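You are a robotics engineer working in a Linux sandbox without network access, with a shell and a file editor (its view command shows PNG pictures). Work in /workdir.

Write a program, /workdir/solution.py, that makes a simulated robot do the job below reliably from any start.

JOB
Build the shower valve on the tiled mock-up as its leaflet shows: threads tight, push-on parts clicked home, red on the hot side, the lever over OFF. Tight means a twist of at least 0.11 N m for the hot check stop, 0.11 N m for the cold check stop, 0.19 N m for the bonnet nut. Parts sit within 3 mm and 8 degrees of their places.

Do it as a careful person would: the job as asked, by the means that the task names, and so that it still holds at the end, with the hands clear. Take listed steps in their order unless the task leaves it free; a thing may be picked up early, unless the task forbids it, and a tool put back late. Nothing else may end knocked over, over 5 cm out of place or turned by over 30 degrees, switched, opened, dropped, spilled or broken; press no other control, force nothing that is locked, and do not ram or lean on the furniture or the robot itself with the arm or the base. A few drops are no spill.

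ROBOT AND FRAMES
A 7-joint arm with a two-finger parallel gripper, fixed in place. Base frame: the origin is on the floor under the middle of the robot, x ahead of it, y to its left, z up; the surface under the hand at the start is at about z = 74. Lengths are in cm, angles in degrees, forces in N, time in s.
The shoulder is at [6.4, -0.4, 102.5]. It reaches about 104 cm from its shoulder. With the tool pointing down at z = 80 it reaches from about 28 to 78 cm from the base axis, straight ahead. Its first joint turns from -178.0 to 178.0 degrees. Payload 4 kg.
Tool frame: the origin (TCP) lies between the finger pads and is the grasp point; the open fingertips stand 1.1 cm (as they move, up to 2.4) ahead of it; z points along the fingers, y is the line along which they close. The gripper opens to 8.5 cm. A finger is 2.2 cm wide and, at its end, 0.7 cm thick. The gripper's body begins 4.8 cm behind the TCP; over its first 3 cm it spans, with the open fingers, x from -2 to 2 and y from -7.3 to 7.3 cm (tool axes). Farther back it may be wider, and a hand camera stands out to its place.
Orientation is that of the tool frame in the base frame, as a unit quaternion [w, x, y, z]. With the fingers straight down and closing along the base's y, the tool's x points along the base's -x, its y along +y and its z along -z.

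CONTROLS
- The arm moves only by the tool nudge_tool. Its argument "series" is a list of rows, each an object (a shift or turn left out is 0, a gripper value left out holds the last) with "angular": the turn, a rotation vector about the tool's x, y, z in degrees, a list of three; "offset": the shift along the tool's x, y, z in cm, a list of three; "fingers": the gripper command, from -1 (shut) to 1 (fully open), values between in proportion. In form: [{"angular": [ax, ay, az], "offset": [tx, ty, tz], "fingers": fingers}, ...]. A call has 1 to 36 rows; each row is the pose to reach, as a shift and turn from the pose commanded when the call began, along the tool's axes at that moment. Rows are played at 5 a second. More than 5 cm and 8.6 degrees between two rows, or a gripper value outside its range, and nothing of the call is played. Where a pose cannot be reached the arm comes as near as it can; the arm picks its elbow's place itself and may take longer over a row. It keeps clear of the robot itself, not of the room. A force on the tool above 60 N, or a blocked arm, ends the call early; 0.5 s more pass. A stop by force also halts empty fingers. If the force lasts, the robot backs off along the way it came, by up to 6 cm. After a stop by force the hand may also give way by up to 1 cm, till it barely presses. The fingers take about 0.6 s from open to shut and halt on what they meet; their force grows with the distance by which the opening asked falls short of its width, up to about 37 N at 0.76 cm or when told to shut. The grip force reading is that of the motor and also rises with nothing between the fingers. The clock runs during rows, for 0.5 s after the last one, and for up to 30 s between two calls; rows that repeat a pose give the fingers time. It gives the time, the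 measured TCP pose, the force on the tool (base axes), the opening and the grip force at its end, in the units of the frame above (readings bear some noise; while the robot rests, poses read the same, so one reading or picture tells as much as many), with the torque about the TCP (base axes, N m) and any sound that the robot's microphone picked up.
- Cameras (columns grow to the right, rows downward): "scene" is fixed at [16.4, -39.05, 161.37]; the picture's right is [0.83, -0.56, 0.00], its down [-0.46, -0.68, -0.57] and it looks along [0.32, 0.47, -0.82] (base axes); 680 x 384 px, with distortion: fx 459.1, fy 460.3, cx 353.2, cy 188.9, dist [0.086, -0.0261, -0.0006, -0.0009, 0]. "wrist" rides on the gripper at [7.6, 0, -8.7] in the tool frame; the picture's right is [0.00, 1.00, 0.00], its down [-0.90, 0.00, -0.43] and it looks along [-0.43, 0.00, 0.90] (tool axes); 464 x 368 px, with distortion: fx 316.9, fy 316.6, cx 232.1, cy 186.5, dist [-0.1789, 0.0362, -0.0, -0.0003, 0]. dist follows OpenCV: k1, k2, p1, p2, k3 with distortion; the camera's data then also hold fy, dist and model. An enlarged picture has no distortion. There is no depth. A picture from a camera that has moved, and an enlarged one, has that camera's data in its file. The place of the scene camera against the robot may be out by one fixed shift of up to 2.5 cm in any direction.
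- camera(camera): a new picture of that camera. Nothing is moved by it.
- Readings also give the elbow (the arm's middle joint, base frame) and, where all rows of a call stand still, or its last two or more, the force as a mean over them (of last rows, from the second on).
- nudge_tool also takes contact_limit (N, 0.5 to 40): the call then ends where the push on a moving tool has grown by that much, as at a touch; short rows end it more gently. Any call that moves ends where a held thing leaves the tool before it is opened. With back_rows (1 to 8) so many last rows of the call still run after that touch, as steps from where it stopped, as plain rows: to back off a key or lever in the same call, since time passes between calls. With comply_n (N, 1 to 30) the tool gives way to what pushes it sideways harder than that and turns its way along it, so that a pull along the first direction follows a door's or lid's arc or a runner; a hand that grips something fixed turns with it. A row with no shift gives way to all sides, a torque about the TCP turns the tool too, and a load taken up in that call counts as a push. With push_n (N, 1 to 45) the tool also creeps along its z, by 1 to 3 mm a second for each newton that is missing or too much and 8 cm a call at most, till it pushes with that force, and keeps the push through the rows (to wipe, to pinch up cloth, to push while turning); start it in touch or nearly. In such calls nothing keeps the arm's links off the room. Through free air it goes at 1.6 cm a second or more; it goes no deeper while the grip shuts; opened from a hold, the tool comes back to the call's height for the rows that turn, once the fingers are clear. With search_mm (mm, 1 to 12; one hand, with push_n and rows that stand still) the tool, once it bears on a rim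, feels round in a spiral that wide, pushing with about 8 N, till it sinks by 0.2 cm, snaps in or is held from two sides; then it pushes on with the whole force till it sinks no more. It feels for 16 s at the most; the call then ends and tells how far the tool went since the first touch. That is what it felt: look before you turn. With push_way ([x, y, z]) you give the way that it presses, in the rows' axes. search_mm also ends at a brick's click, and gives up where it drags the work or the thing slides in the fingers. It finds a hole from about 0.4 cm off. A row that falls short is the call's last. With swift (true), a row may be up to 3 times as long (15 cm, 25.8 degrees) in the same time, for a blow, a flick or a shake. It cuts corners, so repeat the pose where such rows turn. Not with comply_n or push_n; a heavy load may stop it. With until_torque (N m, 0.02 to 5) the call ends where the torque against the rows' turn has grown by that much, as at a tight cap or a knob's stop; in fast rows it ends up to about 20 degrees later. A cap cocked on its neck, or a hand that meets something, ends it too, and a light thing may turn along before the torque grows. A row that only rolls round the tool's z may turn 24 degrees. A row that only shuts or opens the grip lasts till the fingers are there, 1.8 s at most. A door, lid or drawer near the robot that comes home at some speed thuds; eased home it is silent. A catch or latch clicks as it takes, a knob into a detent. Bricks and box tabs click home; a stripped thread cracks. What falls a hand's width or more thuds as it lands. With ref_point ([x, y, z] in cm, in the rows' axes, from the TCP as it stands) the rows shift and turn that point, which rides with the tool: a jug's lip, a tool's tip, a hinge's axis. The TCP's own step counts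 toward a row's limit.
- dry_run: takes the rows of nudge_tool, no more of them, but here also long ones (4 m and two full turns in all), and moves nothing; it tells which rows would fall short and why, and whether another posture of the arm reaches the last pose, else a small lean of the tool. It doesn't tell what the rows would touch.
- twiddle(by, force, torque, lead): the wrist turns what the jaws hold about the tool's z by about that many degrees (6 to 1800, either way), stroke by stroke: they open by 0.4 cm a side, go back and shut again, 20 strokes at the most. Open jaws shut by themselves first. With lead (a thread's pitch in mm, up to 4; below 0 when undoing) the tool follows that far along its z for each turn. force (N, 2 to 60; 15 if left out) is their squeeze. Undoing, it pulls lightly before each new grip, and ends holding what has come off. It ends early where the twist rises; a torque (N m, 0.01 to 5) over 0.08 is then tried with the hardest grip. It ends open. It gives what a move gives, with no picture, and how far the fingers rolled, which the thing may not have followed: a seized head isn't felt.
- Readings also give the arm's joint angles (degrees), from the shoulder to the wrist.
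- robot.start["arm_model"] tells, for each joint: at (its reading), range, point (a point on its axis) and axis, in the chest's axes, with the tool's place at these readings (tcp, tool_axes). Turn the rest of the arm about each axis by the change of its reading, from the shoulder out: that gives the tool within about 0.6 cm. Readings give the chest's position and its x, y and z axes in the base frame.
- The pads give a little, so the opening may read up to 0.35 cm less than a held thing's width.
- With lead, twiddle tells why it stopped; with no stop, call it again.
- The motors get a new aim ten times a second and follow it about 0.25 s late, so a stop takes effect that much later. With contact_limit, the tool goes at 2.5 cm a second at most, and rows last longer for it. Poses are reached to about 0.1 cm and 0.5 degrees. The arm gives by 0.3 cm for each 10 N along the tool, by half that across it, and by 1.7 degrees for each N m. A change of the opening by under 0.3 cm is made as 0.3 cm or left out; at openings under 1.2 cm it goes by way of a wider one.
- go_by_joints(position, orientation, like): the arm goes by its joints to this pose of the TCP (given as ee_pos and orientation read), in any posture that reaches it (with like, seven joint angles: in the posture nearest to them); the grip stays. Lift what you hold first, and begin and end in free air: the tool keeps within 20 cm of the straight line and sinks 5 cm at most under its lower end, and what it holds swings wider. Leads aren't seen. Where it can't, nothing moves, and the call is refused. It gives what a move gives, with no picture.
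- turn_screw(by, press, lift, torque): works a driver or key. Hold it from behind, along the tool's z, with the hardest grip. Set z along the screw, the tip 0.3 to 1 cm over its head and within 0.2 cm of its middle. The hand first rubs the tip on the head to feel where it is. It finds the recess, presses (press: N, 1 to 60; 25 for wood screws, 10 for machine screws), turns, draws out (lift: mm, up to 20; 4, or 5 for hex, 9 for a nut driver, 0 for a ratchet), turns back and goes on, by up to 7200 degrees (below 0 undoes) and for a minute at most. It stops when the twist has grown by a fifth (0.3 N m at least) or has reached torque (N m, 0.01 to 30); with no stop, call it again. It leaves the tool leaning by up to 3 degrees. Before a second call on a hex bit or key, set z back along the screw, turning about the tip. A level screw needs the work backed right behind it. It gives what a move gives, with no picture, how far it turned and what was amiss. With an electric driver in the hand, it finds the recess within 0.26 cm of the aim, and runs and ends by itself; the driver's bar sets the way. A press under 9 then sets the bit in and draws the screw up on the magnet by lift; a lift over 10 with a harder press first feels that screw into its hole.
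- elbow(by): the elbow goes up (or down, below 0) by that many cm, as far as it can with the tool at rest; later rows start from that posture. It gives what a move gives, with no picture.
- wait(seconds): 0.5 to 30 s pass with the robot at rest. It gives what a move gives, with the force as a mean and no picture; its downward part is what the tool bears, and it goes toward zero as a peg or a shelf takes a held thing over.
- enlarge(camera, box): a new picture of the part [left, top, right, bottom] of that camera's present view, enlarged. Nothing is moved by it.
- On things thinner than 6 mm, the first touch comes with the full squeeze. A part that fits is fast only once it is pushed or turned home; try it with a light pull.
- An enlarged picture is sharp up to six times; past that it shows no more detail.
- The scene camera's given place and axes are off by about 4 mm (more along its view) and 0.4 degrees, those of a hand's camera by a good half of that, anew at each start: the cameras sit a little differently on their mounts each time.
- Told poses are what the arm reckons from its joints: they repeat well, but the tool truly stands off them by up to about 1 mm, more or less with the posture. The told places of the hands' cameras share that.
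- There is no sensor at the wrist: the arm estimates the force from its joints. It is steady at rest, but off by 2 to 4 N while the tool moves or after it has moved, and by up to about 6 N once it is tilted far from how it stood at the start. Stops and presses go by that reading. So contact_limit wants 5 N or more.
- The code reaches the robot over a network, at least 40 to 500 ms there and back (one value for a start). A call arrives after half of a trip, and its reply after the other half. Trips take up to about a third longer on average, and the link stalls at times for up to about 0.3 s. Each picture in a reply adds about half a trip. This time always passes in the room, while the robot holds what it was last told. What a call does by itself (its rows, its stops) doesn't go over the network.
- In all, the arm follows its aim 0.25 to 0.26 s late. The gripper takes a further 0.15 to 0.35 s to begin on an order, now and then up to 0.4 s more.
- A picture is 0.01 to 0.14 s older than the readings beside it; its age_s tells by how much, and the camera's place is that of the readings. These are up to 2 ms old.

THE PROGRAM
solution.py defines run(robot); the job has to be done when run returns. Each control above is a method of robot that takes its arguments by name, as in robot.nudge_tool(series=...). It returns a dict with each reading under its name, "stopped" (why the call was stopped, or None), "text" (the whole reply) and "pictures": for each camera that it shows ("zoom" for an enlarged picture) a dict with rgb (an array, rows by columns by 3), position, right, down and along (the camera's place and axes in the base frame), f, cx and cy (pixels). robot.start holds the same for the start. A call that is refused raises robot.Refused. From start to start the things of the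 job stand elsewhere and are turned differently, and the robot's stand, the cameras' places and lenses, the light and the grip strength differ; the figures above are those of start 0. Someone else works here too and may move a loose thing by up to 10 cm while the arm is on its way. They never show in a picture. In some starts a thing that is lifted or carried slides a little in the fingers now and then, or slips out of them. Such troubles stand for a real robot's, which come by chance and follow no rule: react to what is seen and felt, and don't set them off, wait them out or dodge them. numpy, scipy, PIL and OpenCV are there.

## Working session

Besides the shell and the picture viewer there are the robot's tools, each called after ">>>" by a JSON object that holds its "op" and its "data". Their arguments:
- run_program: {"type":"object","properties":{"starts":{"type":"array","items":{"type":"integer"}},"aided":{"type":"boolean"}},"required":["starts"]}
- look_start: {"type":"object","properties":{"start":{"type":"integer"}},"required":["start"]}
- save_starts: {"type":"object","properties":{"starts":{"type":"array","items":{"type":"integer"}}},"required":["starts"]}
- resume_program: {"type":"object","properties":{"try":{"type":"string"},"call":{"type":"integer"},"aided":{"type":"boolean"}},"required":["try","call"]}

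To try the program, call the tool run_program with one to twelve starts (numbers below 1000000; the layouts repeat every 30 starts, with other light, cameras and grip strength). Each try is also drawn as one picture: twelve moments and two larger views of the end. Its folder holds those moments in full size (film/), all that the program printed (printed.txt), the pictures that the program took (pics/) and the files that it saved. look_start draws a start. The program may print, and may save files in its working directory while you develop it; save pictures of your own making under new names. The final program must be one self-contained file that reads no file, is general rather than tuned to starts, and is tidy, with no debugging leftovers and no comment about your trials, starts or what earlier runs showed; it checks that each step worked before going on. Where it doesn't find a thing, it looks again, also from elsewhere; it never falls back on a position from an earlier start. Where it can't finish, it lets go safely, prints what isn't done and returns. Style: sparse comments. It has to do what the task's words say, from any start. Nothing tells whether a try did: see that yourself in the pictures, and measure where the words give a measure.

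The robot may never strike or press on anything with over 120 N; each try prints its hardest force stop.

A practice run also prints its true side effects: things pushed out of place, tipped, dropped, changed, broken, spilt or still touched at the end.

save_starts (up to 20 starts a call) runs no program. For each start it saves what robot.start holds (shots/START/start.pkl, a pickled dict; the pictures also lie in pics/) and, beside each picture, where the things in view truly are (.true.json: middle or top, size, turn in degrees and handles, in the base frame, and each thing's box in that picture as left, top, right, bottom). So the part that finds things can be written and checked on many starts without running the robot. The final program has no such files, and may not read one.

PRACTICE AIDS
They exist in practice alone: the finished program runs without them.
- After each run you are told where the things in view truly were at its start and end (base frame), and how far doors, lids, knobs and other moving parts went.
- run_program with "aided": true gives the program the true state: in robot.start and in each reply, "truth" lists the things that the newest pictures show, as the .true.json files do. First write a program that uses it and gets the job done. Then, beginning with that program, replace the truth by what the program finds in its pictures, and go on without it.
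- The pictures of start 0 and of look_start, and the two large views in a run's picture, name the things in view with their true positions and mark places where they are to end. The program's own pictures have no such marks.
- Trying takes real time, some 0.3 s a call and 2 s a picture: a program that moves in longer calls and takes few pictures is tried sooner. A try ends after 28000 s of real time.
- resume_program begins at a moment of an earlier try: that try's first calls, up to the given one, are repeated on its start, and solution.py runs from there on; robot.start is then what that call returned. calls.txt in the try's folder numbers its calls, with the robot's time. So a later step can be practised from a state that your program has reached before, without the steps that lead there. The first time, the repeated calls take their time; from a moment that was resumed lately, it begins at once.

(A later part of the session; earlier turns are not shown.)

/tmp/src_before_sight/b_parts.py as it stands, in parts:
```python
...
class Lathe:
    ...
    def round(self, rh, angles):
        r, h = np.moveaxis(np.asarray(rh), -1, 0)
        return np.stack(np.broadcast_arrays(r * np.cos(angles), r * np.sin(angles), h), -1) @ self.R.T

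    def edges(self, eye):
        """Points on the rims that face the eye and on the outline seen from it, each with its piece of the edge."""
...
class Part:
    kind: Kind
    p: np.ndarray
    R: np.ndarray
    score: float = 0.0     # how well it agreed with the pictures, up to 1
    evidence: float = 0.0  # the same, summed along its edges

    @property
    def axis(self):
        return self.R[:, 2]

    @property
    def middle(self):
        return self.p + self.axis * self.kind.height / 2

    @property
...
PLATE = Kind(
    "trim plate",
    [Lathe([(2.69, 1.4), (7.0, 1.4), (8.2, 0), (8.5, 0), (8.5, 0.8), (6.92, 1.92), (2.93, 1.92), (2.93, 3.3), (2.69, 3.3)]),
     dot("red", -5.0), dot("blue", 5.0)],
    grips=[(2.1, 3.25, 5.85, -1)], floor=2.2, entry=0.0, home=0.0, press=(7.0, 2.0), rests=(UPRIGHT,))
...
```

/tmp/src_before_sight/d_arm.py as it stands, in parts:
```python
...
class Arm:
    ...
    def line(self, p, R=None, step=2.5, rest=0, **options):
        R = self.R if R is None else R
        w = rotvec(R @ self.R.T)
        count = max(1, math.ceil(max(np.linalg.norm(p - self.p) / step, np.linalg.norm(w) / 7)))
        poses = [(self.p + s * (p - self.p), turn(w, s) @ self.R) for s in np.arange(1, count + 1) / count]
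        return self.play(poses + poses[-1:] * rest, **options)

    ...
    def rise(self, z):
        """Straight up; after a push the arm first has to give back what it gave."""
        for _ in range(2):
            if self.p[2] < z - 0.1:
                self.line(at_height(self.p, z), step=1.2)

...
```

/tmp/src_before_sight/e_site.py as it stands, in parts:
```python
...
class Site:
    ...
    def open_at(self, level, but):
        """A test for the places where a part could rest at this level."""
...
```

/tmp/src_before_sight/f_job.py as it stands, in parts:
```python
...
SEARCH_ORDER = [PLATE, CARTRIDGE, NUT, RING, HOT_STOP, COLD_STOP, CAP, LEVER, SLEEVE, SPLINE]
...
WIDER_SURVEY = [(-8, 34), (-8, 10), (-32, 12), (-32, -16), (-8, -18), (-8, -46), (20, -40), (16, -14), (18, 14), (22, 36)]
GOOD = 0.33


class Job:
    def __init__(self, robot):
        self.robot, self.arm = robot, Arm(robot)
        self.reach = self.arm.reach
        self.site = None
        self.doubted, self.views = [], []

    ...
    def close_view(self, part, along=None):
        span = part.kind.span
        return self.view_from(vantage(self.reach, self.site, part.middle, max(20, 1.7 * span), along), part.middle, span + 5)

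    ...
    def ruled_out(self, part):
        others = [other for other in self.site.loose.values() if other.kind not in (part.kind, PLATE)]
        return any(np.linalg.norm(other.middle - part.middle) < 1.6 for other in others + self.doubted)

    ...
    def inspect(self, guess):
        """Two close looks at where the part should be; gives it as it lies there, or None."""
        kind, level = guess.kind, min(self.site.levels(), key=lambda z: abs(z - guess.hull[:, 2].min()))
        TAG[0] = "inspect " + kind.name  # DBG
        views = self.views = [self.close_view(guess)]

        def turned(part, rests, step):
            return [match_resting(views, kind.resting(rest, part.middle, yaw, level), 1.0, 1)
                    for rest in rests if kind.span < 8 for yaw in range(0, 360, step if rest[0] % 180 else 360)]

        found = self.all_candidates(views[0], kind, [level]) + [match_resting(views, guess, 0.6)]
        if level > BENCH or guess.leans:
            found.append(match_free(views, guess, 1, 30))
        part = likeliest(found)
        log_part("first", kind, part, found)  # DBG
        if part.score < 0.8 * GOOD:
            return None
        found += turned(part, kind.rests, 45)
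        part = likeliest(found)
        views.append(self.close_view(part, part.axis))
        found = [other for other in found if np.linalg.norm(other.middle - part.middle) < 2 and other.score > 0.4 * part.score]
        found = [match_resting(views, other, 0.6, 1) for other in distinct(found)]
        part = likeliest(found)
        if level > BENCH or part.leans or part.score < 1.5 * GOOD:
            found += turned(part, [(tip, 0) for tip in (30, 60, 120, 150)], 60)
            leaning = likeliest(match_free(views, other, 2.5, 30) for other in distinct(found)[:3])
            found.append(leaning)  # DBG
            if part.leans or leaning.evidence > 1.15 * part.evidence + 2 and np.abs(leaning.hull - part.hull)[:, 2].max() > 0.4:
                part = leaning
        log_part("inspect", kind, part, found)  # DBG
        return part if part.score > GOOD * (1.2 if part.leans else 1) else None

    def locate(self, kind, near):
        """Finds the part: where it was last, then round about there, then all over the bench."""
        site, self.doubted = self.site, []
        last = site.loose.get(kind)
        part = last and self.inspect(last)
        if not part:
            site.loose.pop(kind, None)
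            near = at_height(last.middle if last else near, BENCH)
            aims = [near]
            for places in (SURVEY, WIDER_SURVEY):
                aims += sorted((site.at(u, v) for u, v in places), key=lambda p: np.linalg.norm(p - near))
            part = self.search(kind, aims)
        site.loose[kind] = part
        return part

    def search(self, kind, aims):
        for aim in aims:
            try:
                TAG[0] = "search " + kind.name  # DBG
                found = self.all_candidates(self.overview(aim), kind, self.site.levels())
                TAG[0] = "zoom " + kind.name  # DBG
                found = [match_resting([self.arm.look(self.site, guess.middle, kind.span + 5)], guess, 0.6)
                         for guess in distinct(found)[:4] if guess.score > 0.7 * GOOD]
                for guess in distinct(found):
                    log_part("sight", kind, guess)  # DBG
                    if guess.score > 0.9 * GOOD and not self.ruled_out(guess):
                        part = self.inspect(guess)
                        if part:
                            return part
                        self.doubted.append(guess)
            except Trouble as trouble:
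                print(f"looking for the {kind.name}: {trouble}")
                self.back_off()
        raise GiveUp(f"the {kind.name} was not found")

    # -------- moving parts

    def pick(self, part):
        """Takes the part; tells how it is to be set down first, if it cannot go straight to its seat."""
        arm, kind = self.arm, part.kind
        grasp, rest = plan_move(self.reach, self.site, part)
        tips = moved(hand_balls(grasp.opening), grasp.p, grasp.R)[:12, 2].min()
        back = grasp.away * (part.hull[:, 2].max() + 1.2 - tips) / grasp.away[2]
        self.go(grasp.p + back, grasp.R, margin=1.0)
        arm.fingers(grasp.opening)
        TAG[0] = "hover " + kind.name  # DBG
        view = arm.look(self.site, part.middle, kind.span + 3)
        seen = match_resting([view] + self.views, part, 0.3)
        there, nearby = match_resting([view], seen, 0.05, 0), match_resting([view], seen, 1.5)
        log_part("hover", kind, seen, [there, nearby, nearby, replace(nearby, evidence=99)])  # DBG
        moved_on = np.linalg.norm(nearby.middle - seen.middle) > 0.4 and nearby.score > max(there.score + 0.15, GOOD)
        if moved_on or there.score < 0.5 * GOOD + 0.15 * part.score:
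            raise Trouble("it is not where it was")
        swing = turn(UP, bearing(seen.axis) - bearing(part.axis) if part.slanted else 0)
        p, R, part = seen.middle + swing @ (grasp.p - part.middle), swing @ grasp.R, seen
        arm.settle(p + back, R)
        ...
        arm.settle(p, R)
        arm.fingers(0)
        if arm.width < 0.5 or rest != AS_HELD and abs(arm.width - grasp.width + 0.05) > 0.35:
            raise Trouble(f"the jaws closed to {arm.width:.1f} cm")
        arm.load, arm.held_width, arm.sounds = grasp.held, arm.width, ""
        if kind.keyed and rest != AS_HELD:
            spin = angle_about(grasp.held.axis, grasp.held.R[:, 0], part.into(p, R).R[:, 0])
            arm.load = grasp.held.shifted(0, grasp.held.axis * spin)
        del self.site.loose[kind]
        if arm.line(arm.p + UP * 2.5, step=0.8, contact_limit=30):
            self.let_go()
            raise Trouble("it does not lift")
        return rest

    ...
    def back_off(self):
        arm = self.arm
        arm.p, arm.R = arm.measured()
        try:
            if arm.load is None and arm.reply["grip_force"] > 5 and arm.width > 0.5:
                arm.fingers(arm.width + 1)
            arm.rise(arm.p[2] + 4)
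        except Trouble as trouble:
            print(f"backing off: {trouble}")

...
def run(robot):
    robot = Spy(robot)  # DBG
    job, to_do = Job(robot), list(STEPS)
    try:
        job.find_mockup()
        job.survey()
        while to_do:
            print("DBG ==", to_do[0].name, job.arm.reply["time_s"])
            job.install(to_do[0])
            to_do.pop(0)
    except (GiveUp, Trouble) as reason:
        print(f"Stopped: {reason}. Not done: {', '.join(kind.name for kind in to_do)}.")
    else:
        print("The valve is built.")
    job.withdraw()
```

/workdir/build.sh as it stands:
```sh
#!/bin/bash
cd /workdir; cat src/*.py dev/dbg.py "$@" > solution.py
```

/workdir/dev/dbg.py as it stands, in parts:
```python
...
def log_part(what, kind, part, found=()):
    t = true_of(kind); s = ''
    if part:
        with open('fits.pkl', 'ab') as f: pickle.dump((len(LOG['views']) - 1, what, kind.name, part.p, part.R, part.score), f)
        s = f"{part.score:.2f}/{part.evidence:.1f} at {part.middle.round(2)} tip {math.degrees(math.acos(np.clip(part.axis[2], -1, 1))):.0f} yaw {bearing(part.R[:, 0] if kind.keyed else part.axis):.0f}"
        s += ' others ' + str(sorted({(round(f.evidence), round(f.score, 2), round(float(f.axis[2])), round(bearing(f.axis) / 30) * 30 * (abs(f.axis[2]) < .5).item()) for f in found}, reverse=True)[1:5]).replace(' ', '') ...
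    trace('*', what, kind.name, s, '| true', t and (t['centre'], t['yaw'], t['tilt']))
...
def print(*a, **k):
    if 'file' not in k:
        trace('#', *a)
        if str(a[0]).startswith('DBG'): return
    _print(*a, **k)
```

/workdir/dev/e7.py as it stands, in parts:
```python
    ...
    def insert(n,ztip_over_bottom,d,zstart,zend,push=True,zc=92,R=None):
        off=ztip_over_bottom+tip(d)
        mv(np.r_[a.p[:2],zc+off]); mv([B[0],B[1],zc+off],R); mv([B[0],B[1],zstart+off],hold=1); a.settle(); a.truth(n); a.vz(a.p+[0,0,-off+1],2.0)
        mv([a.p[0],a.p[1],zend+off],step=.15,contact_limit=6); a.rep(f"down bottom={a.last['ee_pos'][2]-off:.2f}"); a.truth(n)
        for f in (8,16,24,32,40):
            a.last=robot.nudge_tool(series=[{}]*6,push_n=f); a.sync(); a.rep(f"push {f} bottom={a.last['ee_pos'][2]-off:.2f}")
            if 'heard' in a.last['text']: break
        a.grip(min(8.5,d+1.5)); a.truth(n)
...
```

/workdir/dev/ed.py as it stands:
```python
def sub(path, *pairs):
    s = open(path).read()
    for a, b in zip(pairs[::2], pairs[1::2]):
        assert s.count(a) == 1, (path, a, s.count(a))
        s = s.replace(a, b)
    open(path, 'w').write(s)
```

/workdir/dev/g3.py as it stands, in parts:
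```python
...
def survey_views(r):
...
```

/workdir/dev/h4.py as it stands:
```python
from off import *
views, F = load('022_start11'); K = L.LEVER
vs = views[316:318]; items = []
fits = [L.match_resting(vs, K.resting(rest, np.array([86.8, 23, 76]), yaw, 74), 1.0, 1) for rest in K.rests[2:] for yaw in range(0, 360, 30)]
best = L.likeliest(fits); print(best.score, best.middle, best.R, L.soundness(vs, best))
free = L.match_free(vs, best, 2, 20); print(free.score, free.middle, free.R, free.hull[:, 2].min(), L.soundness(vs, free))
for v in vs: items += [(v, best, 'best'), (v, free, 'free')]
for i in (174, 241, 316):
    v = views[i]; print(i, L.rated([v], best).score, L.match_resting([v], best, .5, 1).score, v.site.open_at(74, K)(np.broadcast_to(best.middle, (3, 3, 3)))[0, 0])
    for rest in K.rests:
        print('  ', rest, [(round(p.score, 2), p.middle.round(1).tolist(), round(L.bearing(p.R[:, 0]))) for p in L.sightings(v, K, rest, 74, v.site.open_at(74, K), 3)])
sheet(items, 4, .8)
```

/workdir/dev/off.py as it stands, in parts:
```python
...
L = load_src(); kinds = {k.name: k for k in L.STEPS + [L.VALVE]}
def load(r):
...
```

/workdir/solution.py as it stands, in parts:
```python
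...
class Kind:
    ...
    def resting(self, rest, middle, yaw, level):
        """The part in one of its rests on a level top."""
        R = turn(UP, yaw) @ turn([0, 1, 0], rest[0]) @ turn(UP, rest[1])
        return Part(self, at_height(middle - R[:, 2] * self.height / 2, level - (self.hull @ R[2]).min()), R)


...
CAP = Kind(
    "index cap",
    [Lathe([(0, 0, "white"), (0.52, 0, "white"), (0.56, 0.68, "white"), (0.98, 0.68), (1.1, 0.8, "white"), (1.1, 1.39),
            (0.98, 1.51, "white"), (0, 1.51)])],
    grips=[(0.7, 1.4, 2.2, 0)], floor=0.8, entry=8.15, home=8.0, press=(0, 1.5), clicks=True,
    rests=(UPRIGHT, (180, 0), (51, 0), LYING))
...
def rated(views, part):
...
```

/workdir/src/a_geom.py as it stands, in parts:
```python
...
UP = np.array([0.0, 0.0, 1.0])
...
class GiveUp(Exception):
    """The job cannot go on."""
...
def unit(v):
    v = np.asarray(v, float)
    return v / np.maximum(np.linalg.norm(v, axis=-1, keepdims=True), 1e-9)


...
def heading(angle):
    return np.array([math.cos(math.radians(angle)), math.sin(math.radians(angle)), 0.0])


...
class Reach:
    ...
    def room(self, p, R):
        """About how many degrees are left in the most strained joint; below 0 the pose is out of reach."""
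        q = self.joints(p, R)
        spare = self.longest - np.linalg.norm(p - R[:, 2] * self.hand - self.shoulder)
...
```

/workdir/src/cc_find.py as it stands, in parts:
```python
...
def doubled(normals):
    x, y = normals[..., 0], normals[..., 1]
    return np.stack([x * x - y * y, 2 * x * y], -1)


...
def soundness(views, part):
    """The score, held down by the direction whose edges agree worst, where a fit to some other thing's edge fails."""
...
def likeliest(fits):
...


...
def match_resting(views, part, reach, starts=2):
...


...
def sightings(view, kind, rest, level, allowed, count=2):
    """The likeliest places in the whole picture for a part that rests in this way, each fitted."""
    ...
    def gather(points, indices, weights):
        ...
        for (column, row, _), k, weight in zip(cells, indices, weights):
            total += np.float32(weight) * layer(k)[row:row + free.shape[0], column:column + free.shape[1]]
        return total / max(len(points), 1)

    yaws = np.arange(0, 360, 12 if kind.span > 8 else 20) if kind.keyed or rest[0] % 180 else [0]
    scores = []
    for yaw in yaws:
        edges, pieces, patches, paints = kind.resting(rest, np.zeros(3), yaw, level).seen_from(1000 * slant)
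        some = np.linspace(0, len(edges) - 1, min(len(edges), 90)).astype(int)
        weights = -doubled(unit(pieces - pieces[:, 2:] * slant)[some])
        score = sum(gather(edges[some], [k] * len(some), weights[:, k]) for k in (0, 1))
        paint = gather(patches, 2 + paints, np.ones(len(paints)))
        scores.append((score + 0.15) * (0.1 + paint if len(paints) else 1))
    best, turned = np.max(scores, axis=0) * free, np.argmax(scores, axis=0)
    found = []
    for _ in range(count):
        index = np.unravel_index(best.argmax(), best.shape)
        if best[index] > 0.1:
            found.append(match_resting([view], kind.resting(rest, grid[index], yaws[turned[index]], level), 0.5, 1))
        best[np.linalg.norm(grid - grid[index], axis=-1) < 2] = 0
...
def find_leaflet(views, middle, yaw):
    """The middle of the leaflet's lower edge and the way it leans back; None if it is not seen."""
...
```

```bash
cd /workdir && python3 - <<'EOF'
import sys; sys.path.insert(0,'dev')
from ed import sub
sub('src/cc_find.py', '''        some = np.linspace(0, len(edges) - 1, min(len(edges), 90)).astype(int)
        weights = -doubled(unit(pieces - pieces[:, 2:] * slant)[some])
        score = sum(gather(edges[some], [k] * len(some), weights[:, k]) for k in (0, 1))
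''', '''        weights, halves = -doubled(unit(pieces - pieces[:, 2:] * slant)), []
        for sign in (1, -1):
            some = np.flatnonzero(sign * weights @ doubled(heading(yaw)) > 0)
            some = some[np.linspace(0, len(some) - 1, min(len(some), 45)).astype(int)]
            halves.append(sum(gather(edges[some], [k] * len(some), weights[some, k]) for k in (0, 1)))
        score = 0.75 * np.minimum(*halves) + 0.25 * np.maximum(*halves)
''')
EOF
time python3 dev/h4.py | tail -15
cat > dev/h5.py <<'EOF'
from g3 import *
for r in sys.argv[1:]:
    site, views, truth = survey_views(r)
    site.leaflet = L.find_leaflet(views, site.middle, site.yaw); out = []
    for k in L.SEARCH_ORDER:
        site.loose = {kk: p for kk, p in truth.items() if L.SEARCH_ORDER.index(kk) < L.SEARCH_ORDER.index(k)}
        found = [p for v in views for p in L.sightings(v, k, k.rests[0], 74., site.open_at(74., k))]
        found = [p for p in found if not any(np.linalg.norm(o.middle - p.middle) < 1.6 for o in site.loose.values() if o.kind is not L.PLATE)]
        d = [np.linalg.norm(p.middle - truth[k].middle) for p in found]
        out.append(f"{k.name[-4:]} {sum(x < 1 for x in d)} {max([p.score for p, x in zip(found, d) if x < 1] + [0]):.2f}/{max([p.score for p, x in zip(found, d) if x > 1] + [0]):.2f}")
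    print(r[-7:], *out, sep='|', flush=True)
EOF
(python3 dev/h5.py 021_start2 021_start3 021_start4 021_start5 021_start6 021_start7 021_start8 > /tmp/n1.txt & python3 dev/h5.py 021_start9 022_start10 022_start11 022_start12 022_start13 022_start14 022_start15 > /tmp/n2.txt; wait); cat /tmp/n1.txt /tmp/n2.txt | grep -v DBG
```

```text
174 0.3062835477082314 0.3157252046018693 True
   (0, 0) [(0.18, [99.3, 11.5, 75.8], -174), (0.29, [85.8, 23.2, 75.8], 1), (0.15, [92.0, 16.4, 75.8], 43)]
   (180, 0) [(0.2, [92.4, 16.3, 75.8], -155), (0.23, [86.0, 22.3, 75.8], 0), (0.15, [100.1, 11.1, 75.8], -175)]
   (90, 80) [(0.22, [100.1, 11.9, 76.1], 175), (0.34, [86.9, 23.3, 76.1], -90), (0.27, [95.0, 16.0, 76.1], -6)]
   (90, -80) [(0.38, [85.8, 23.3, 76.1], -95), (0.27, [99.8, 11.4, 76.1], 169), (0.3, [95.2, 16.0, 76.1], -177)]
241 0.3249754674256895 0.36927203486951626 True
   (0, 0) [(0.22, [85.5, 23.2, 75.8], 124), (0.15, [91.4, 16.8, 75.8], -67), (0.15, [96.0, 40.3, 75.8], 88)]
   (180, 0) [(0.21, [86.9, 23.9, 75.8], -6), (0.12, [83.9, 17.2, 75.8], 68), (0.05, [90.1, 40.8, 75.8], 26)]
   (90, 80) [(0.25, [85.8, 23.1, 76.1], 85), (0.17, [94.2, 16.5, 76.1], 1), (0.24, [96.0, 40.7, 76.1], 91)]
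   (90, -80) [(0.24, [86.5, 23.0, 76.1], 86), (0.27, [94.1, 16.5, 76.1], -92), (0.01, [90.7, 16.7, 76.1], 4)]
316 0.45454222705557085 0.46408625641436196 True
   (0, 0) [(0.29, [86.4, 23.1, 75.8], 1), (0.14, [91.7, 16.1, 75.8], 53), (0.1, [99.2, 13.9, 75.8], 164)]
   (180, 0) [(0.23, [86.0, 23.3, 75.8], -6), (0.16, [100.1, 13.4, 75.8], 180), (0.08, [97.3, 24.5, 75.8], -79)]
   (90, 80) [(0.29, [87.0, 23.4, 76.1], -96), (0.19, [88.8, 22.8, 76.1], -103), (0.28, [95.1, 16.0, 76.1], 2)]
   (90, -80) [(0.23, [86.0, 23.5, 76.1], -93), (0.09, [90.9, 16.3, 76.1], 1), (0.32, [94.7, 16.0, 76.1], -179)]
_start2|late 2 0.40/0.12|idge 2 0.73/0.32| nut 2 0.88/0.30|ring 2 0.82/0.19|stop 1 0.87/0.20|stop 4 0.80/0.37| cap 1 0.96/0.45|ever 2 0.60/0.31|eeve 3 0.68/0.30|line 4 0.65/0.45
_start3|late 1 0.46/0.08|idge 2 0.70/0.24| nut 3 0.84/0.24|ring 3 0.85/0.19|stop 3 0.86/0.19|stop 3 0.85/0.20| cap 2 0.95/0.40|ever 3 0.63/0.21|eeve 1 0.37/0.24|line 3 0.57/0.45
_start4|late 3 0.33/0.09|idge 2 0.70/0.28| nut 2 0.78/0.24|ring 2 0.76/0.20|stop 2 0.85/0.18|stop 2 0.85/0.18| cap 2 0.89/0.57|ever 2 0.50/0.27|eeve 0 0.00/0.25|line 3 0.61/0.44
_start5|late 2 0.43/0.12|idge 2 0.73/0.29| nut 3 0.88/0.22|ring 3 0.79/0.15|stop 2 0.82/0.19|stop 2 0.86/0.34| cap 2 0.95/0.46|ever 2 0.75/0.28|eeve 1 0.77/0.28|line 2 0.70/0.50
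_start6|late 2 0.40/0.11|idge 2 0.71/0.31| nut 1 0.84/0.13|ring 2 0.87/0.21|stop 2 0.82/0.20|stop 2 0.85/0.33| cap 2 0.94/0.48|ever 2 0.57/0.28|eeve 2 0.68/0.20|line 2 0.67/0.35
_start7|late 1 0.52/0.10|idge 2 0.72/0.32| nut 2 0.87/0.24|ring 1 0.90/0.18|stop 2 0.86/0.17|stop 2 0.86/0.32| cap 2 0.92/0.39|ever 2 0.57/0.43|eeve 2 0.83/0.30|line 2 0.73/0.32
_start8|late 2 0.56/0.17|idge 3 0.75/0.35| nut 2 0.88/0.40|ring 2 0.88/0.18|stop 1 0.89/0.20|stop 3 0.91/0.23| cap 2 0.95/0.39|ever 2 0.60/0.32|eeve 2 0.76/0.33|line 3 0.72/0.42
_start9|late 2 0.54/0.17|idge 2 0.77/0.22| nut 2 0.87/0.44|ring 3 0.87/0.16|stop 2 0.81/0.20|stop 2 0.88/0.32| cap 1 0.93/0.44|ever 1 0.54/0.33|eeve 2 0.65/0.24|line 2 0.78/0.61
start10|late 2 0.33/0.08|idge 4 0.68/0.33| nut 3 0.85/0.23|ring 2 0.78/0.26|stop 4 0.88/0.20|stop 1 0.90/0.24| cap 2 0.95/0.47|ever 1 0.46/0.35|eeve 2 0.70/0.30|line 2 0.67/0.41
start11|late 1 0.55/0.12|idge 2 0.65/0.22| nut 2 0.92/0.24|ring 3 0.82/0.23|stop 1 0.86/0.29|stop 3 0.94/0.21| cap 4 0.92/0.53|ever 1 0.42/0.31|eeve 1 0.50/0.25|line 2 0.76/0.44
start12|late 3 0.38/0.09|idge 1 0.63/0.24| nut 2 0.85/0.18|ring 2 0.82/0.22|stop 2 0.88/0.19|stop 2 0.93/0.20| cap 2 0.94/0.39|ever 2 0.60/0.32|eeve 2 0.60/0.30|line 4 0.84/0.32
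start13|late 2 0.48/0.14|idge 2 0.75/0.40| nut 2 0.93/0.16|ring 2 0.84/0.24|stop 3 0.82/0.20|stop 3 0.86/0.38| cap 2 0.95/0.37|ever 2 0.50/0.34|eeve 2 0.49/0.32|line 2 0.74/0.27
start14|late 3 0.46/0.08|idge 1 0.68/0.22| nut 2 0.81/0.24|ring 2 0.82/0.21|stop 4 0.82/0.21|stop 2 0.90/0.22| cap 2 0.97/0.49|ever 2 0.59/0.38|eeve 2 0.73/0.29|line 2 0.67/0.30
start15|late 2 0.46/0.14|idge 2 0.73/0.32| nut 2 0.88/0.30|ring 3 0.80/0.22|stop 2 0.92/0.19|stop 1 0.92/0.38| cap 4 0.94/0.55|ever 2 0.63/0.41|eeve 1 0.89/0.28|line 3 0.67/0.41
real	0m15.704s
user	0m15.516s
sys	0m0.436s
```

```bash
cd /workdir && cat dev/data.py && ls /tmp/src_before_sight && git -C /workdir status 2>&1 | head -1; sed -n '/^def sightings/,/^def leaning/p' src/cc_find.py
```

```text
import pickle, glob, sys, os, numpy as np, cv2
def load_src(extra=()):
    import types
    code = ''.join(open(f).read() for f in sorted(glob.glob('/workdir/src/*.py')) + list(extra))
    m = types.ModuleType('lib_all'); sys.modules['lib_all'] = m
    exec(compile(code, 'lib_all', 'exec'), m.__dict__)
    return m
def records(folder):
    out = []
    with open(os.path.join(folder, 'views.pkl'), 'rb') as f:
        while True:
            try: out.append(pickle.load(f))
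            except EOFError: return out
def view_of(L, rec):
    pic = dict(rec['picture']); pic['rgb'] = cv2.imdecode(rec['png'], cv2.IMREAD_UNCHANGED)
    v = L.View(pic).mount(rec['shift'], rec['error']); v.reading = rec['reading']; v.opening = rec['opening']; v.rec = rec
    return v
def save(name, tiles, cols):
    h = max(t.shape[0] for t in tiles); w = max(t.shape[1] for t in tiles)
    rows = -(-len(tiles) // cols); im = np.zeros((rows * h, cols * w, 3), np.uint8)
    for i, t in enumerate(tiles):
        if t.ndim == 2: t = np.dstack([t] * 3)
        im[i // cols * h:i // cols * h + t.shape[0], i % cols * w:i % cols * w + t.shape[1]] = t
    cv2.imwrite(name, im[..., ::-1])
a_geom.py
b_parts.py
c_view.py
cc_find.py
d_arm.py
e_site.py
f_job.py
bash: line 167: git: command not found
def sightings(view, kind, rest, level, allowed, count=2):
    """The likeliest places in the whole picture for a part that rests in this way, each fitted."""
    cell = 0.2
    z = np.median(kind.resting(rest, np.zeros(3), 0, level).seen_from(1000 * UP)[0][:, 2])
    corners = view.on_plane(np.array([[0, 0], [1, 0], [0, 1], [1, 1]]) * view.size, z)[:, :2]
    middle = view.on_plane(view.middle, z)[:2]
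    low, high = np.maximum(corners.min(0), middle - 36), np.minimum(corners.max(0), middle + 36)
    x, y = np.meshgrid(np.arange(low[0], high[0], cell), np.arange(low[1], high[1], cell))
    grid = np.dstack([x, y, np.full(x.shape, z)])
    free, border = allowed(grid) & view.inside(view.project(grid)), int(kind.span / cell) + 1
    if not free.any():
        return []
    crop = tuple(slice(max(i.min() - border, 0), i.max() + border) for i in free.nonzero())
    grid, free = grid[crop], free[crop]
    shown = view.shows(grid)
    plan = sample(blur(view.rgb, 0.3 * cell / view.pixel(at_height(middle, z))), view.project(grid))
    lines = blur(edge_field(plan, 0.7)[0], 0.8) * shown[..., None]
    slant = (view.origin - at_height(middle, z)) / (view.origin[2] - z)

    @functools.cache
    def layer(k):
        values = lines[..., k] if k < 2 else likeness(np.log(plan + 12), view.site.tile, k - 2) * shown
        return np.pad(values, border).astype(np.float32)

    def gather(points, indices, weights):
        total = np.zeros(free.shape, np.float32)
        cells = ((points - (points[:, 2:] - z) * slant) / cell).round().astype(int).clip(-border, border) + border
        for (column, row, _), k, weight in zip(cells, indices, weights):
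            total += np.float32(weight) * layer(k)[row:row + free.shape[0], column:column + free.shape[1]]
        return total / max(len(points), 1)

    yaws = np.arange(0, 360, 12 if kind.span > 8 else 20) if kind.keyed or rest[0] % 180 else [0]
    scores = []
    for yaw in yaws:
        edges, pieces, patches, paints = kind.resting(rest, np.zeros(3), yaw, level).seen_from(1000 * slant)
        weights, halves = -doubled(unit(pieces - pieces[:, 2:] * slant)), []
        for sign in (1, -1):
            some = np.flatnonzero(sign * weights @ doubled(heading(yaw)) > 0)
            some = some[np.linspace(0, len(some) - 1, min(len(some), 45)).astype(int)]
            halves.append(sum(gather(edges[some], [k] * len(some), weights[some, k]) for k in (0, 1)))
        score = 0.75 * np.minimum(*halves) + 0.25 * np.maximum(*halves)
        paint = gather(patches, 2 + paints, np.ones(len(paints)))
        scores.append((score + 0.15) * (0.1 + paint if len(paints) else 1))
    best, turned = np.max(scores, axis=0) * free, np.argmax(scores, axis=0)
    found = []
    for _ in range(count):
        index = np.unravel_index(best.argmax(), best.shape)
        if best[index] > 0.1:
            found.append(match_resting([view], kind.resting(rest, grid[index], yaws[turned[index]], level), 0.5, 1))
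        best[np.linalg.norm(grid - grid[index], axis=-1) < 2] = 0
    return found


def leaning_plates(view):
```

```bash
cd /workdir && sed -i "s#glob.glob('/workdir/src/\*.py')#glob.glob(os.environ.get('SRC', '/workdir/src') + '/*.py')#" dev/data.py && (SRC=/tmp/src_before_sight python3 dev/h5.py 021_start2 021_start3 021_start4 021_start5 021_start6 021_start7 021_start8 > /tmp/o1.txt & SRC=/tmp/src_before_sight python3 dev/h5.py 021_start9 022_start10 022_start11 022_start12 022_start13 022_start14 022_start15 > /tmp/o2.txt; wait); cat /tmp/o1.txt /tmp/o2.txt | grep -v DBG | cut -d'|' -f1,2,3,8,9,10,11
```

```text
_start2|late 2 0.40/0.12|idge 2 0.72/0.29| cap 1 0.96/0.45|ever 2 0.60/0.27|eeve 3 0.68/0.32|line 4 0.47/0.33
_start3|late 1 0.46/0.07|idge 2 0.70/0.28| cap 2 0.95/0.42|ever 3 0.63/0.21|eeve 1 0.37/0.31|line 3 0.57/0.45
_start4|late 3 0.33/0.09|idge 2 0.70/0.28| cap 2 0.89/0.55|ever 2 0.50/0.27|eeve 2 0.50/0.24|line 2 0.60/0.52
_start5|late 2 0.43/0.12|idge 2 0.73/0.29| cap 2 0.95/0.46|ever 2 0.75/0.30|eeve 1 0.76/0.28|line 2 0.70/0.34
_start6|late 2 0.40/0.11|idge 2 0.71/0.31| cap 2 0.94/0.48|ever 2 0.58/0.28|eeve 2 0.68/0.26|line 2 0.64/0.39
_start7|late 1 0.52/0.10|idge 2 0.72/0.32| cap 2 0.92/0.39|ever 2 0.57/0.43|eeve 2 0.83/0.31|line 2 0.45/0.23
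_start8|late 2 0.56/0.16|idge 3 0.75/0.31| cap 2 0.95/0.40|ever 2 0.60/0.34|eeve 3 0.76/0.27|line 3 0.72/0.37
_start9|late 2 0.54/0.16|idge 2 0.77/0.22| cap 1 0.93/0.47|ever 1 0.53/0.33|eeve 2 0.65/0.24|line 2 0.65/0.61
start10|late 3 0.34/0.08|idge 4 0.68/0.33| cap 2 0.95/0.47|ever 1 0.57/0.36|eeve 2 0.71/0.34|line 2 0.60/0.29
start11|late 1 0.55/0.10|idge 2 0.65/0.45| cap 4 0.92/0.53|ever 1 0.42/0.33|eeve 1 0.50/0.25|line 2 0.70/0.44
start12|late 3 0.38/0.10|idge 1 0.61/0.26| cap 2 0.94/0.25|ever 2 0.59/0.31|eeve 2 0.60/0.30|line 4 0.78/0.54
start13|late 2 0.48/0.12|idge 2 0.75/0.40| cap 2 0.95/0.54|ever 2 0.63/0.34|eeve 2 0.49/0.32|line 2 0.69/0.34
start14|late 3 0.46/0.08|idge 1 0.69/0.31| cap 2 0.97/0.39|ever 2 0.60/0.36|eeve 2 0.73/0.29|line 2 0.46/0.55
start15|late 2 0.46/0.13|idge 2 0.73/0.30| cap 4 0.94/0.55|ever 2 0.63/0.42|eeve 1 0.90/0.33|line 3 0.67/0.45
```

```bash
cd /workdir && cat > dev/h6.py <<'EOF'
from g3 import *
import inspect
src = open('src/cc_find.py').read(); src = src[src.index('def sightings'):src.index('def leaning_plates')]
src = src[:src.index('    found = []')] + '    return best, grid\n'
for r in sys.argv[1:]:
    site, views, truth = survey_views(r); site.leaflet = L.find_leaflet(views, site.middle, site.yaw)
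    for mix in (0.75, 0.6, 0.5):
        exec(src.replace('0.75 * np.minimum(*halves) + 0.25 *', f'{mix} * np.minimum(*halves) + {1 - mix} *').replace('def sightings', 'def raw'), L.__dict__); out = []
        for k in (L.SLEEVE, L.LEVER, L.SPLINE):
            site.loose = {kk: p for kk, p in truth.items() if L.SEARCH_ORDER.index(kk) < L.SEARCH_ORDER.index(k)}; s = k.name[-6:]
            for v in views:
                res = L.raw(v, k, k.rests[0], 74., site.open_at(74., k))
                if not len(res): continue
                best, grid = res; d = np.linalg.norm((grid - truth[k].middle)[..., :2], axis=-1)
                if (best[d < .8] > 0).any(): s += f' {best[d < .8].max():.2f}/{best[d > 2].max():.2f}'
            out.append(s)
        print(r, mix, *out, sep=' | ', flush=True)
EOF
(python3 dev/h6.py 021_start4 021_start3 > /tmp/n1.txt & python3 dev/h6.py 022_start10 022_start11 > /tmp/n2.txt; wait); grep -hv DBG /tmp/n1.txt /tmp/n2.txt
```

```text
021_start4 | 0.75 | sleeve 0.40/0.43 0.43/0.45 0.02/0.42 | lever 0.64/0.33 0.50/0.47 | spline 0.05/0.39 0.56/0.49 0.57/0.41 0.30/0.39
021_start4 | 0.6 | sleeve 0.46/0.45 0.44/0.46 0.02/0.42 | lever 0.65/0.34 0.52/0.48 | spline 0.05/0.44 0.59/0.49 0.65/0.42 0.31/0.45
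021_start4 | 0.5 | sleeve 0.52/0.46 0.45/0.46 0.02/0.43 | lever 0.65/0.35 0.53/0.50 | spline 0.05/0.48 0.61/0.50 0.70/0.45 0.31/0.49
021_start3 | 0.75 | sleeve 0.57/0.48 | lever 0.38/0.34 0.53/0.32 0.63/0.41 | spline 0.28/0.30 0.31/0.22 0.35/0.31
021_start3 | 0.6 | sleeve 0.58/0.51 | lever 0.38/0.35 0.54/0.34 0.63/0.43 | spline 0.32/0.36 0.42/0.28 0.36/0.37
021_start3 | 0.5 | sleeve 0.58/0.53 | lever 0.39/0.35 0.55/0.36 0.64/0.49 | spline 0.41/0.40 0.50/0.32 0.42/0.41
022_start10 | 0.75 | sleeve 0.93/0.52 0.54/0.38 | lever 0.57/0.35 | spline 0.66/0.27 0.72/0.42 0.02/0.27 0.02/0.33
022_start10 | 0.6 | sleeve 0.94/0.53 0.57/0.38 | lever 0.57/0.35 | spline 0.70/0.31 0.74/0.42 0.02/0.32 0.02/0.35
022_start10 | 0.5 | sleeve 0.94/0.53 0.59/0.40 | lever 0.59/0.37 | spline 0.74/0.35 0.75/0.44 0.02/0.39 0.02/0.36
022_start11 | 0.75 | sleeve 0.55/0.47 | lever 0.44/0.36 0.35/0.55 | spline 0.65/0.22 0.45/0.25
022_start11 | 0.6 | sleeve 0.55/0.47 | lever 0.45/0.38 0.36/0.57 | spline 0.72/0.27 0.55/0.26
022_start11 | 0.5 | sleeve 0.55/0.48 | lever 0.45/0.40 0.36/0.59 | spline 0.77/0.31 0.62/0.30
```

```bash
cd /workdir && python3 - <<'EOF'
import sys; sys.path.insert(0,'dev')
from ed import sub
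sub('src/cc_find.py', '0.75 * np.minimum(*halves) + 0.25 * np.maximum(*halves)', '0.6 * np.minimum(*halves) + 0.4 * np.maximum(*halves)',
'level, allowed, count=2):', 'level, allowed):',
'''    found = []
    for _ in range(count):
        index = np.unravel_index(best.argmax(), best.shape)
        if best[index] > 0.1:
''', '''    found = []
    for least in best.max() * np.array([0, 0, 0.75, 0.8, 0.85]):
        index = np.unravel_index(best.argmax(), best.shape)
        if best[index] > max(least, 0.1):
''')
sub('src/b_parts.py', '''    evidence: float = 0.0  # the same, summed along its edges
''', '''    evidence: float = 0.0  # the same, summed along its edges
    views: tuple = ()      # the close looks that it was fitted to
''')
sub('src/f_job.py', 'GOOD = 0.33\n', 'GOOD, SURE = 0.33, 0.44\n',
'self.doubted, self.views = [], []', 'self.checked, self.missed = [], []',
'others + self.doubted)', 'others + self.checked)',
'views = self.views = [self.close_view(guess)]', 'views = [self.close_view(guess)]',
'''                    for rest in rests if kind.span < 8 for yaw in range(0, 360, step if rest[0] % 180 else 360)]
''', '''                    for rest in rests for yaw in range(0, 360, step if rest[0] % 180 or kind.keyed else 360)]
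''',
'''        if part.score < 0.8 * GOOD:
            return None
        found += turned(part, kind.rests, 45)
        part = likeliest(found)
''', '''        if part.score > 0.6 * GOOD and (kind.span < 8 or part.score < 1.5 * GOOD and kind is not PLATE):
            found += turned(part, kind.rests, 45 if kind.span < 8 else 30)
            part = likeliest(found)
        if part.score < 0.8 * GOOD:
            return None
''',
'''            found += turned(part, [(tip, 0) for tip in (30, 60, 120, 150)], 60)
''', '''            found += turned(part, [(tip, 0) for tip in (30, 60, 120, 150) if kind.span < 8], 60)
''',
'''        return part if part.score > GOOD * (1.2 if part.leans else 1) else None
''', '''        return replace(part, views=tuple(views)) if part.score > GOOD * (1.2 if part.leans else 1) else None

    def misses(self, part):
        return sum(other.kind is part.kind and np.linalg.norm(other.middle - part.middle) < 3 for other in self.missed)

    def belief(self, part):
        """How far a fit is believed; each failed try at taking it there counts against it."""
        return soundness(part.views, part) - 0.06 * self.misses(part)
''',
'''        site, self.doubted = self.site, []
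        last = site.loose.get(kind)
        part = last and self.inspect(last)
        if not part:
            site.loose.pop(kind, None)
''', '''        site, self.checked = self.site, []
        last = site.loose.get(kind)
        part = last and self.inspect(last)
        expected = part and np.linalg.norm(part.middle - last.middle) < 2 and self.misses(part) < 2
        if not (expected or part and self.belief(part) > SURE):
            site.loose.pop(kind, None)
''',
'''            part = self.search(kind, aims)
''', '''            part = self.search(kind, aims, [part] if part else [])
''',
'''    def search(self, kind, aims):
        for aim in aims:
''', '''    def search(self, kind, aims, fits):
        """Looks at one place after another; the longer that goes on, the less plain a fit has to be."""
        for count, aim in enumerate(aims):
''',
'''                        part = self.inspect(guess)
                        if part:
                            return part
                        self.doubted.append(guess)
            except Trouble as trouble:
                print(f"looking for the {kind.name}: {trouble}")
                self.back_off()
        raise GiveUp(f"the {kind.name} was not found")
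''', '''                        part = self.inspect(guess)
                        if part and self.belief(part) > SURE:
                            return part
                        fits += [part] if part else []
                        self.checked.append(part or guess)
            except Trouble as trouble:
                print(f"looking for the {kind.name}: {trouble}")
                self.back_off()
            if any(self.belief(part) > SURE - 0.01 * count for part in fits):
                break
        if not fits:
            raise GiveUp(f"the {kind.name} was not found")
        return max(fits, key=self.belief)
''',
'match_resting([view] + self.views, part, 0.3)', 'match_resting([view, *part.views], part, 0.3)',
'''        arm, kind = self.arm, part.kind
        grasp, rest = plan_move''', '''        arm, kind = self.arm, part.kind
        self.missed.append(part)
        grasp, rest = plan_move''',
'''        del self.site.loose[kind]
        if arm.line(''', '''        del self.site.loose[kind]
        self.missed = []
        if arm.line(''',
'''            arm.rise(arm.p[2] + 4)
''', '''            if self.reach.room(arm.p + 4 * UP, arm.R) > 0:
                arm.rise(arm.p[2] + 4)
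''',
'''        log_part("inspect", kind, part, found)  # DBG
''', '''        log_part("inspect", kind, part, found)  # DBG
        print("DBG soundness", round(soundness(views, part), 2))
''')
EOF
sed -i 's/, v.site.open_at(74, K), 3)/, v.site.open_at(74, K))/' dev/h4.py
(python3 dev/h5.py 021_start2 021_start3 021_start4 021_start5 021_start6 021_start7 021_start8 > /tmp/n1.txt & python3 dev/h5.py 021_start9 022_start10 022_start11 022_start12 022_start13 022_start14 022_start15 > /tmp/n2.txt; wait); cat /tmp/n1.txt /tmp/n2.txt | grep -v DBG | cut -d'|' -f1,2,3,8,9,10,11
```

```text
_start2|late 2 0.40/0.12|idge 2 0.73/0.29| cap 1 0.96/0.45|ever 2 0.60/0.31|eeve 3 0.68/0.30|line 4 0.51/0.35
_start3|late 1 0.46/0.10|idge 2 0.70/0.24| cap 2 0.95/0.40|ever 3 0.63/0.30|eeve 1 0.37/0.31|line 3 0.38/0.45
_start4|late 3 0.33/0.09|idge 2 0.70/0.28| cap 2 0.89/0.57|ever 2 0.50/0.27|eeve 2 0.50/0.25|line 3 0.61/0.44
_start5|late 2 0.43/0.12|idge 2 0.73/0.29| cap 2 0.95/0.46|ever 2 0.76/0.30|eeve 1 0.77/0.28|line 2 0.70/0.50
_start6|late 2 0.40/0.11|idge 3 0.71/0.31| cap 2 0.94/0.48|ever 2 0.57/0.36|eeve 2 0.68/0.25|line 2 0.67/0.39
_start7|late 1 0.52/0.10|idge 2 0.72/0.32| cap 2 0.92/0.39|ever 2 0.57/0.43|eeve 2 0.83/0.31|line 2 0.73/0.32
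_start8|late 2 0.56/0.17|idge 3 0.75/0.35| cap 2 0.95/0.40|ever 2 0.60/0.32|eeve 3 0.76/0.33|line 3 0.72/0.49
_start9|late 3 0.54/0.17|idge 2 0.77/0.25| cap 1 0.93/0.44|ever 1 0.53/0.33|eeve 2 0.65/0.24|line 2 0.78/0.61
start10|late 2 0.33/0.08|idge 4 0.68/0.43| cap 2 0.95/0.47|ever 1 0.45/0.40|eeve 2 0.70/0.26|line 2 0.67/0.41
start11|late 1 0.55/0.12|idge 2 0.65/0.22| cap 4 0.92/0.53|ever 1 0.43/0.39|eeve 1 0.50/0.25|line 2 0.81/0.44
start12|late 3 0.38/0.09|idge 1 0.63/0.25| cap 2 0.94/0.39|ever 2 0.60/0.32|eeve 2 0.60/0.30|line 4 0.84/0.39
start13|late 2 0.48/0.15|idge 2 0.75/0.40| cap 2 0.95/0.54|ever 2 0.62/0.34|eeve 2 0.49/0.32|line 2 0.74/0.33
start14|late 3 0.46/0.08|idge 1 0.68/0.31| cap 2 0.97/0.39|ever 2 0.59/0.38|eeve 2 0.73/0.29|line 2 0.65/0.28
start15|late 2 0.46/0.14|idge 2 0.73/0.32| cap 4 0.94/0.55|ever 2 0.62/0.41|eeve 1 0.89/0.33|line 3 0.67/0.41
```

```bash
cd /workdir && python3 - <<'EOF'
import sys; sys.path.insert(0,'dev')
from ed import sub
sub('src/f_job.py', '''    except (GiveUp, Trouble) as reason:
        print(f"Stopped: {reason}. Not done''', '''    except Exception as reason:
        import traceback; print("DBG", traceback.format_exc())  # DBG
        print(f"Stopped: {reason}. Not done''')
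EOF
cat > /tmp/t.py <<'EOF'
import sys; sys.path.insert(0,'/workdir/dev')
from off import *
views, F = load('022_start11'); v = views[316]
far = L.CAP.resting(L.UPRIGHT, np.array([0, 80., 74]), 0, 74)
print(L.soundness([v], far), L.rated([v], far).score)
EOF
python3 /tmp/t.py && ./build.sh && python3 -m py_compile solution.py && tail -5 solution.py
```

```text
0.0 0.0
def print(*a, **k):
    if 'file' not in k:
        trace('#', *a)
        if str(a[0]).startswith('DBG'): return
    _print(*a, **k)
```

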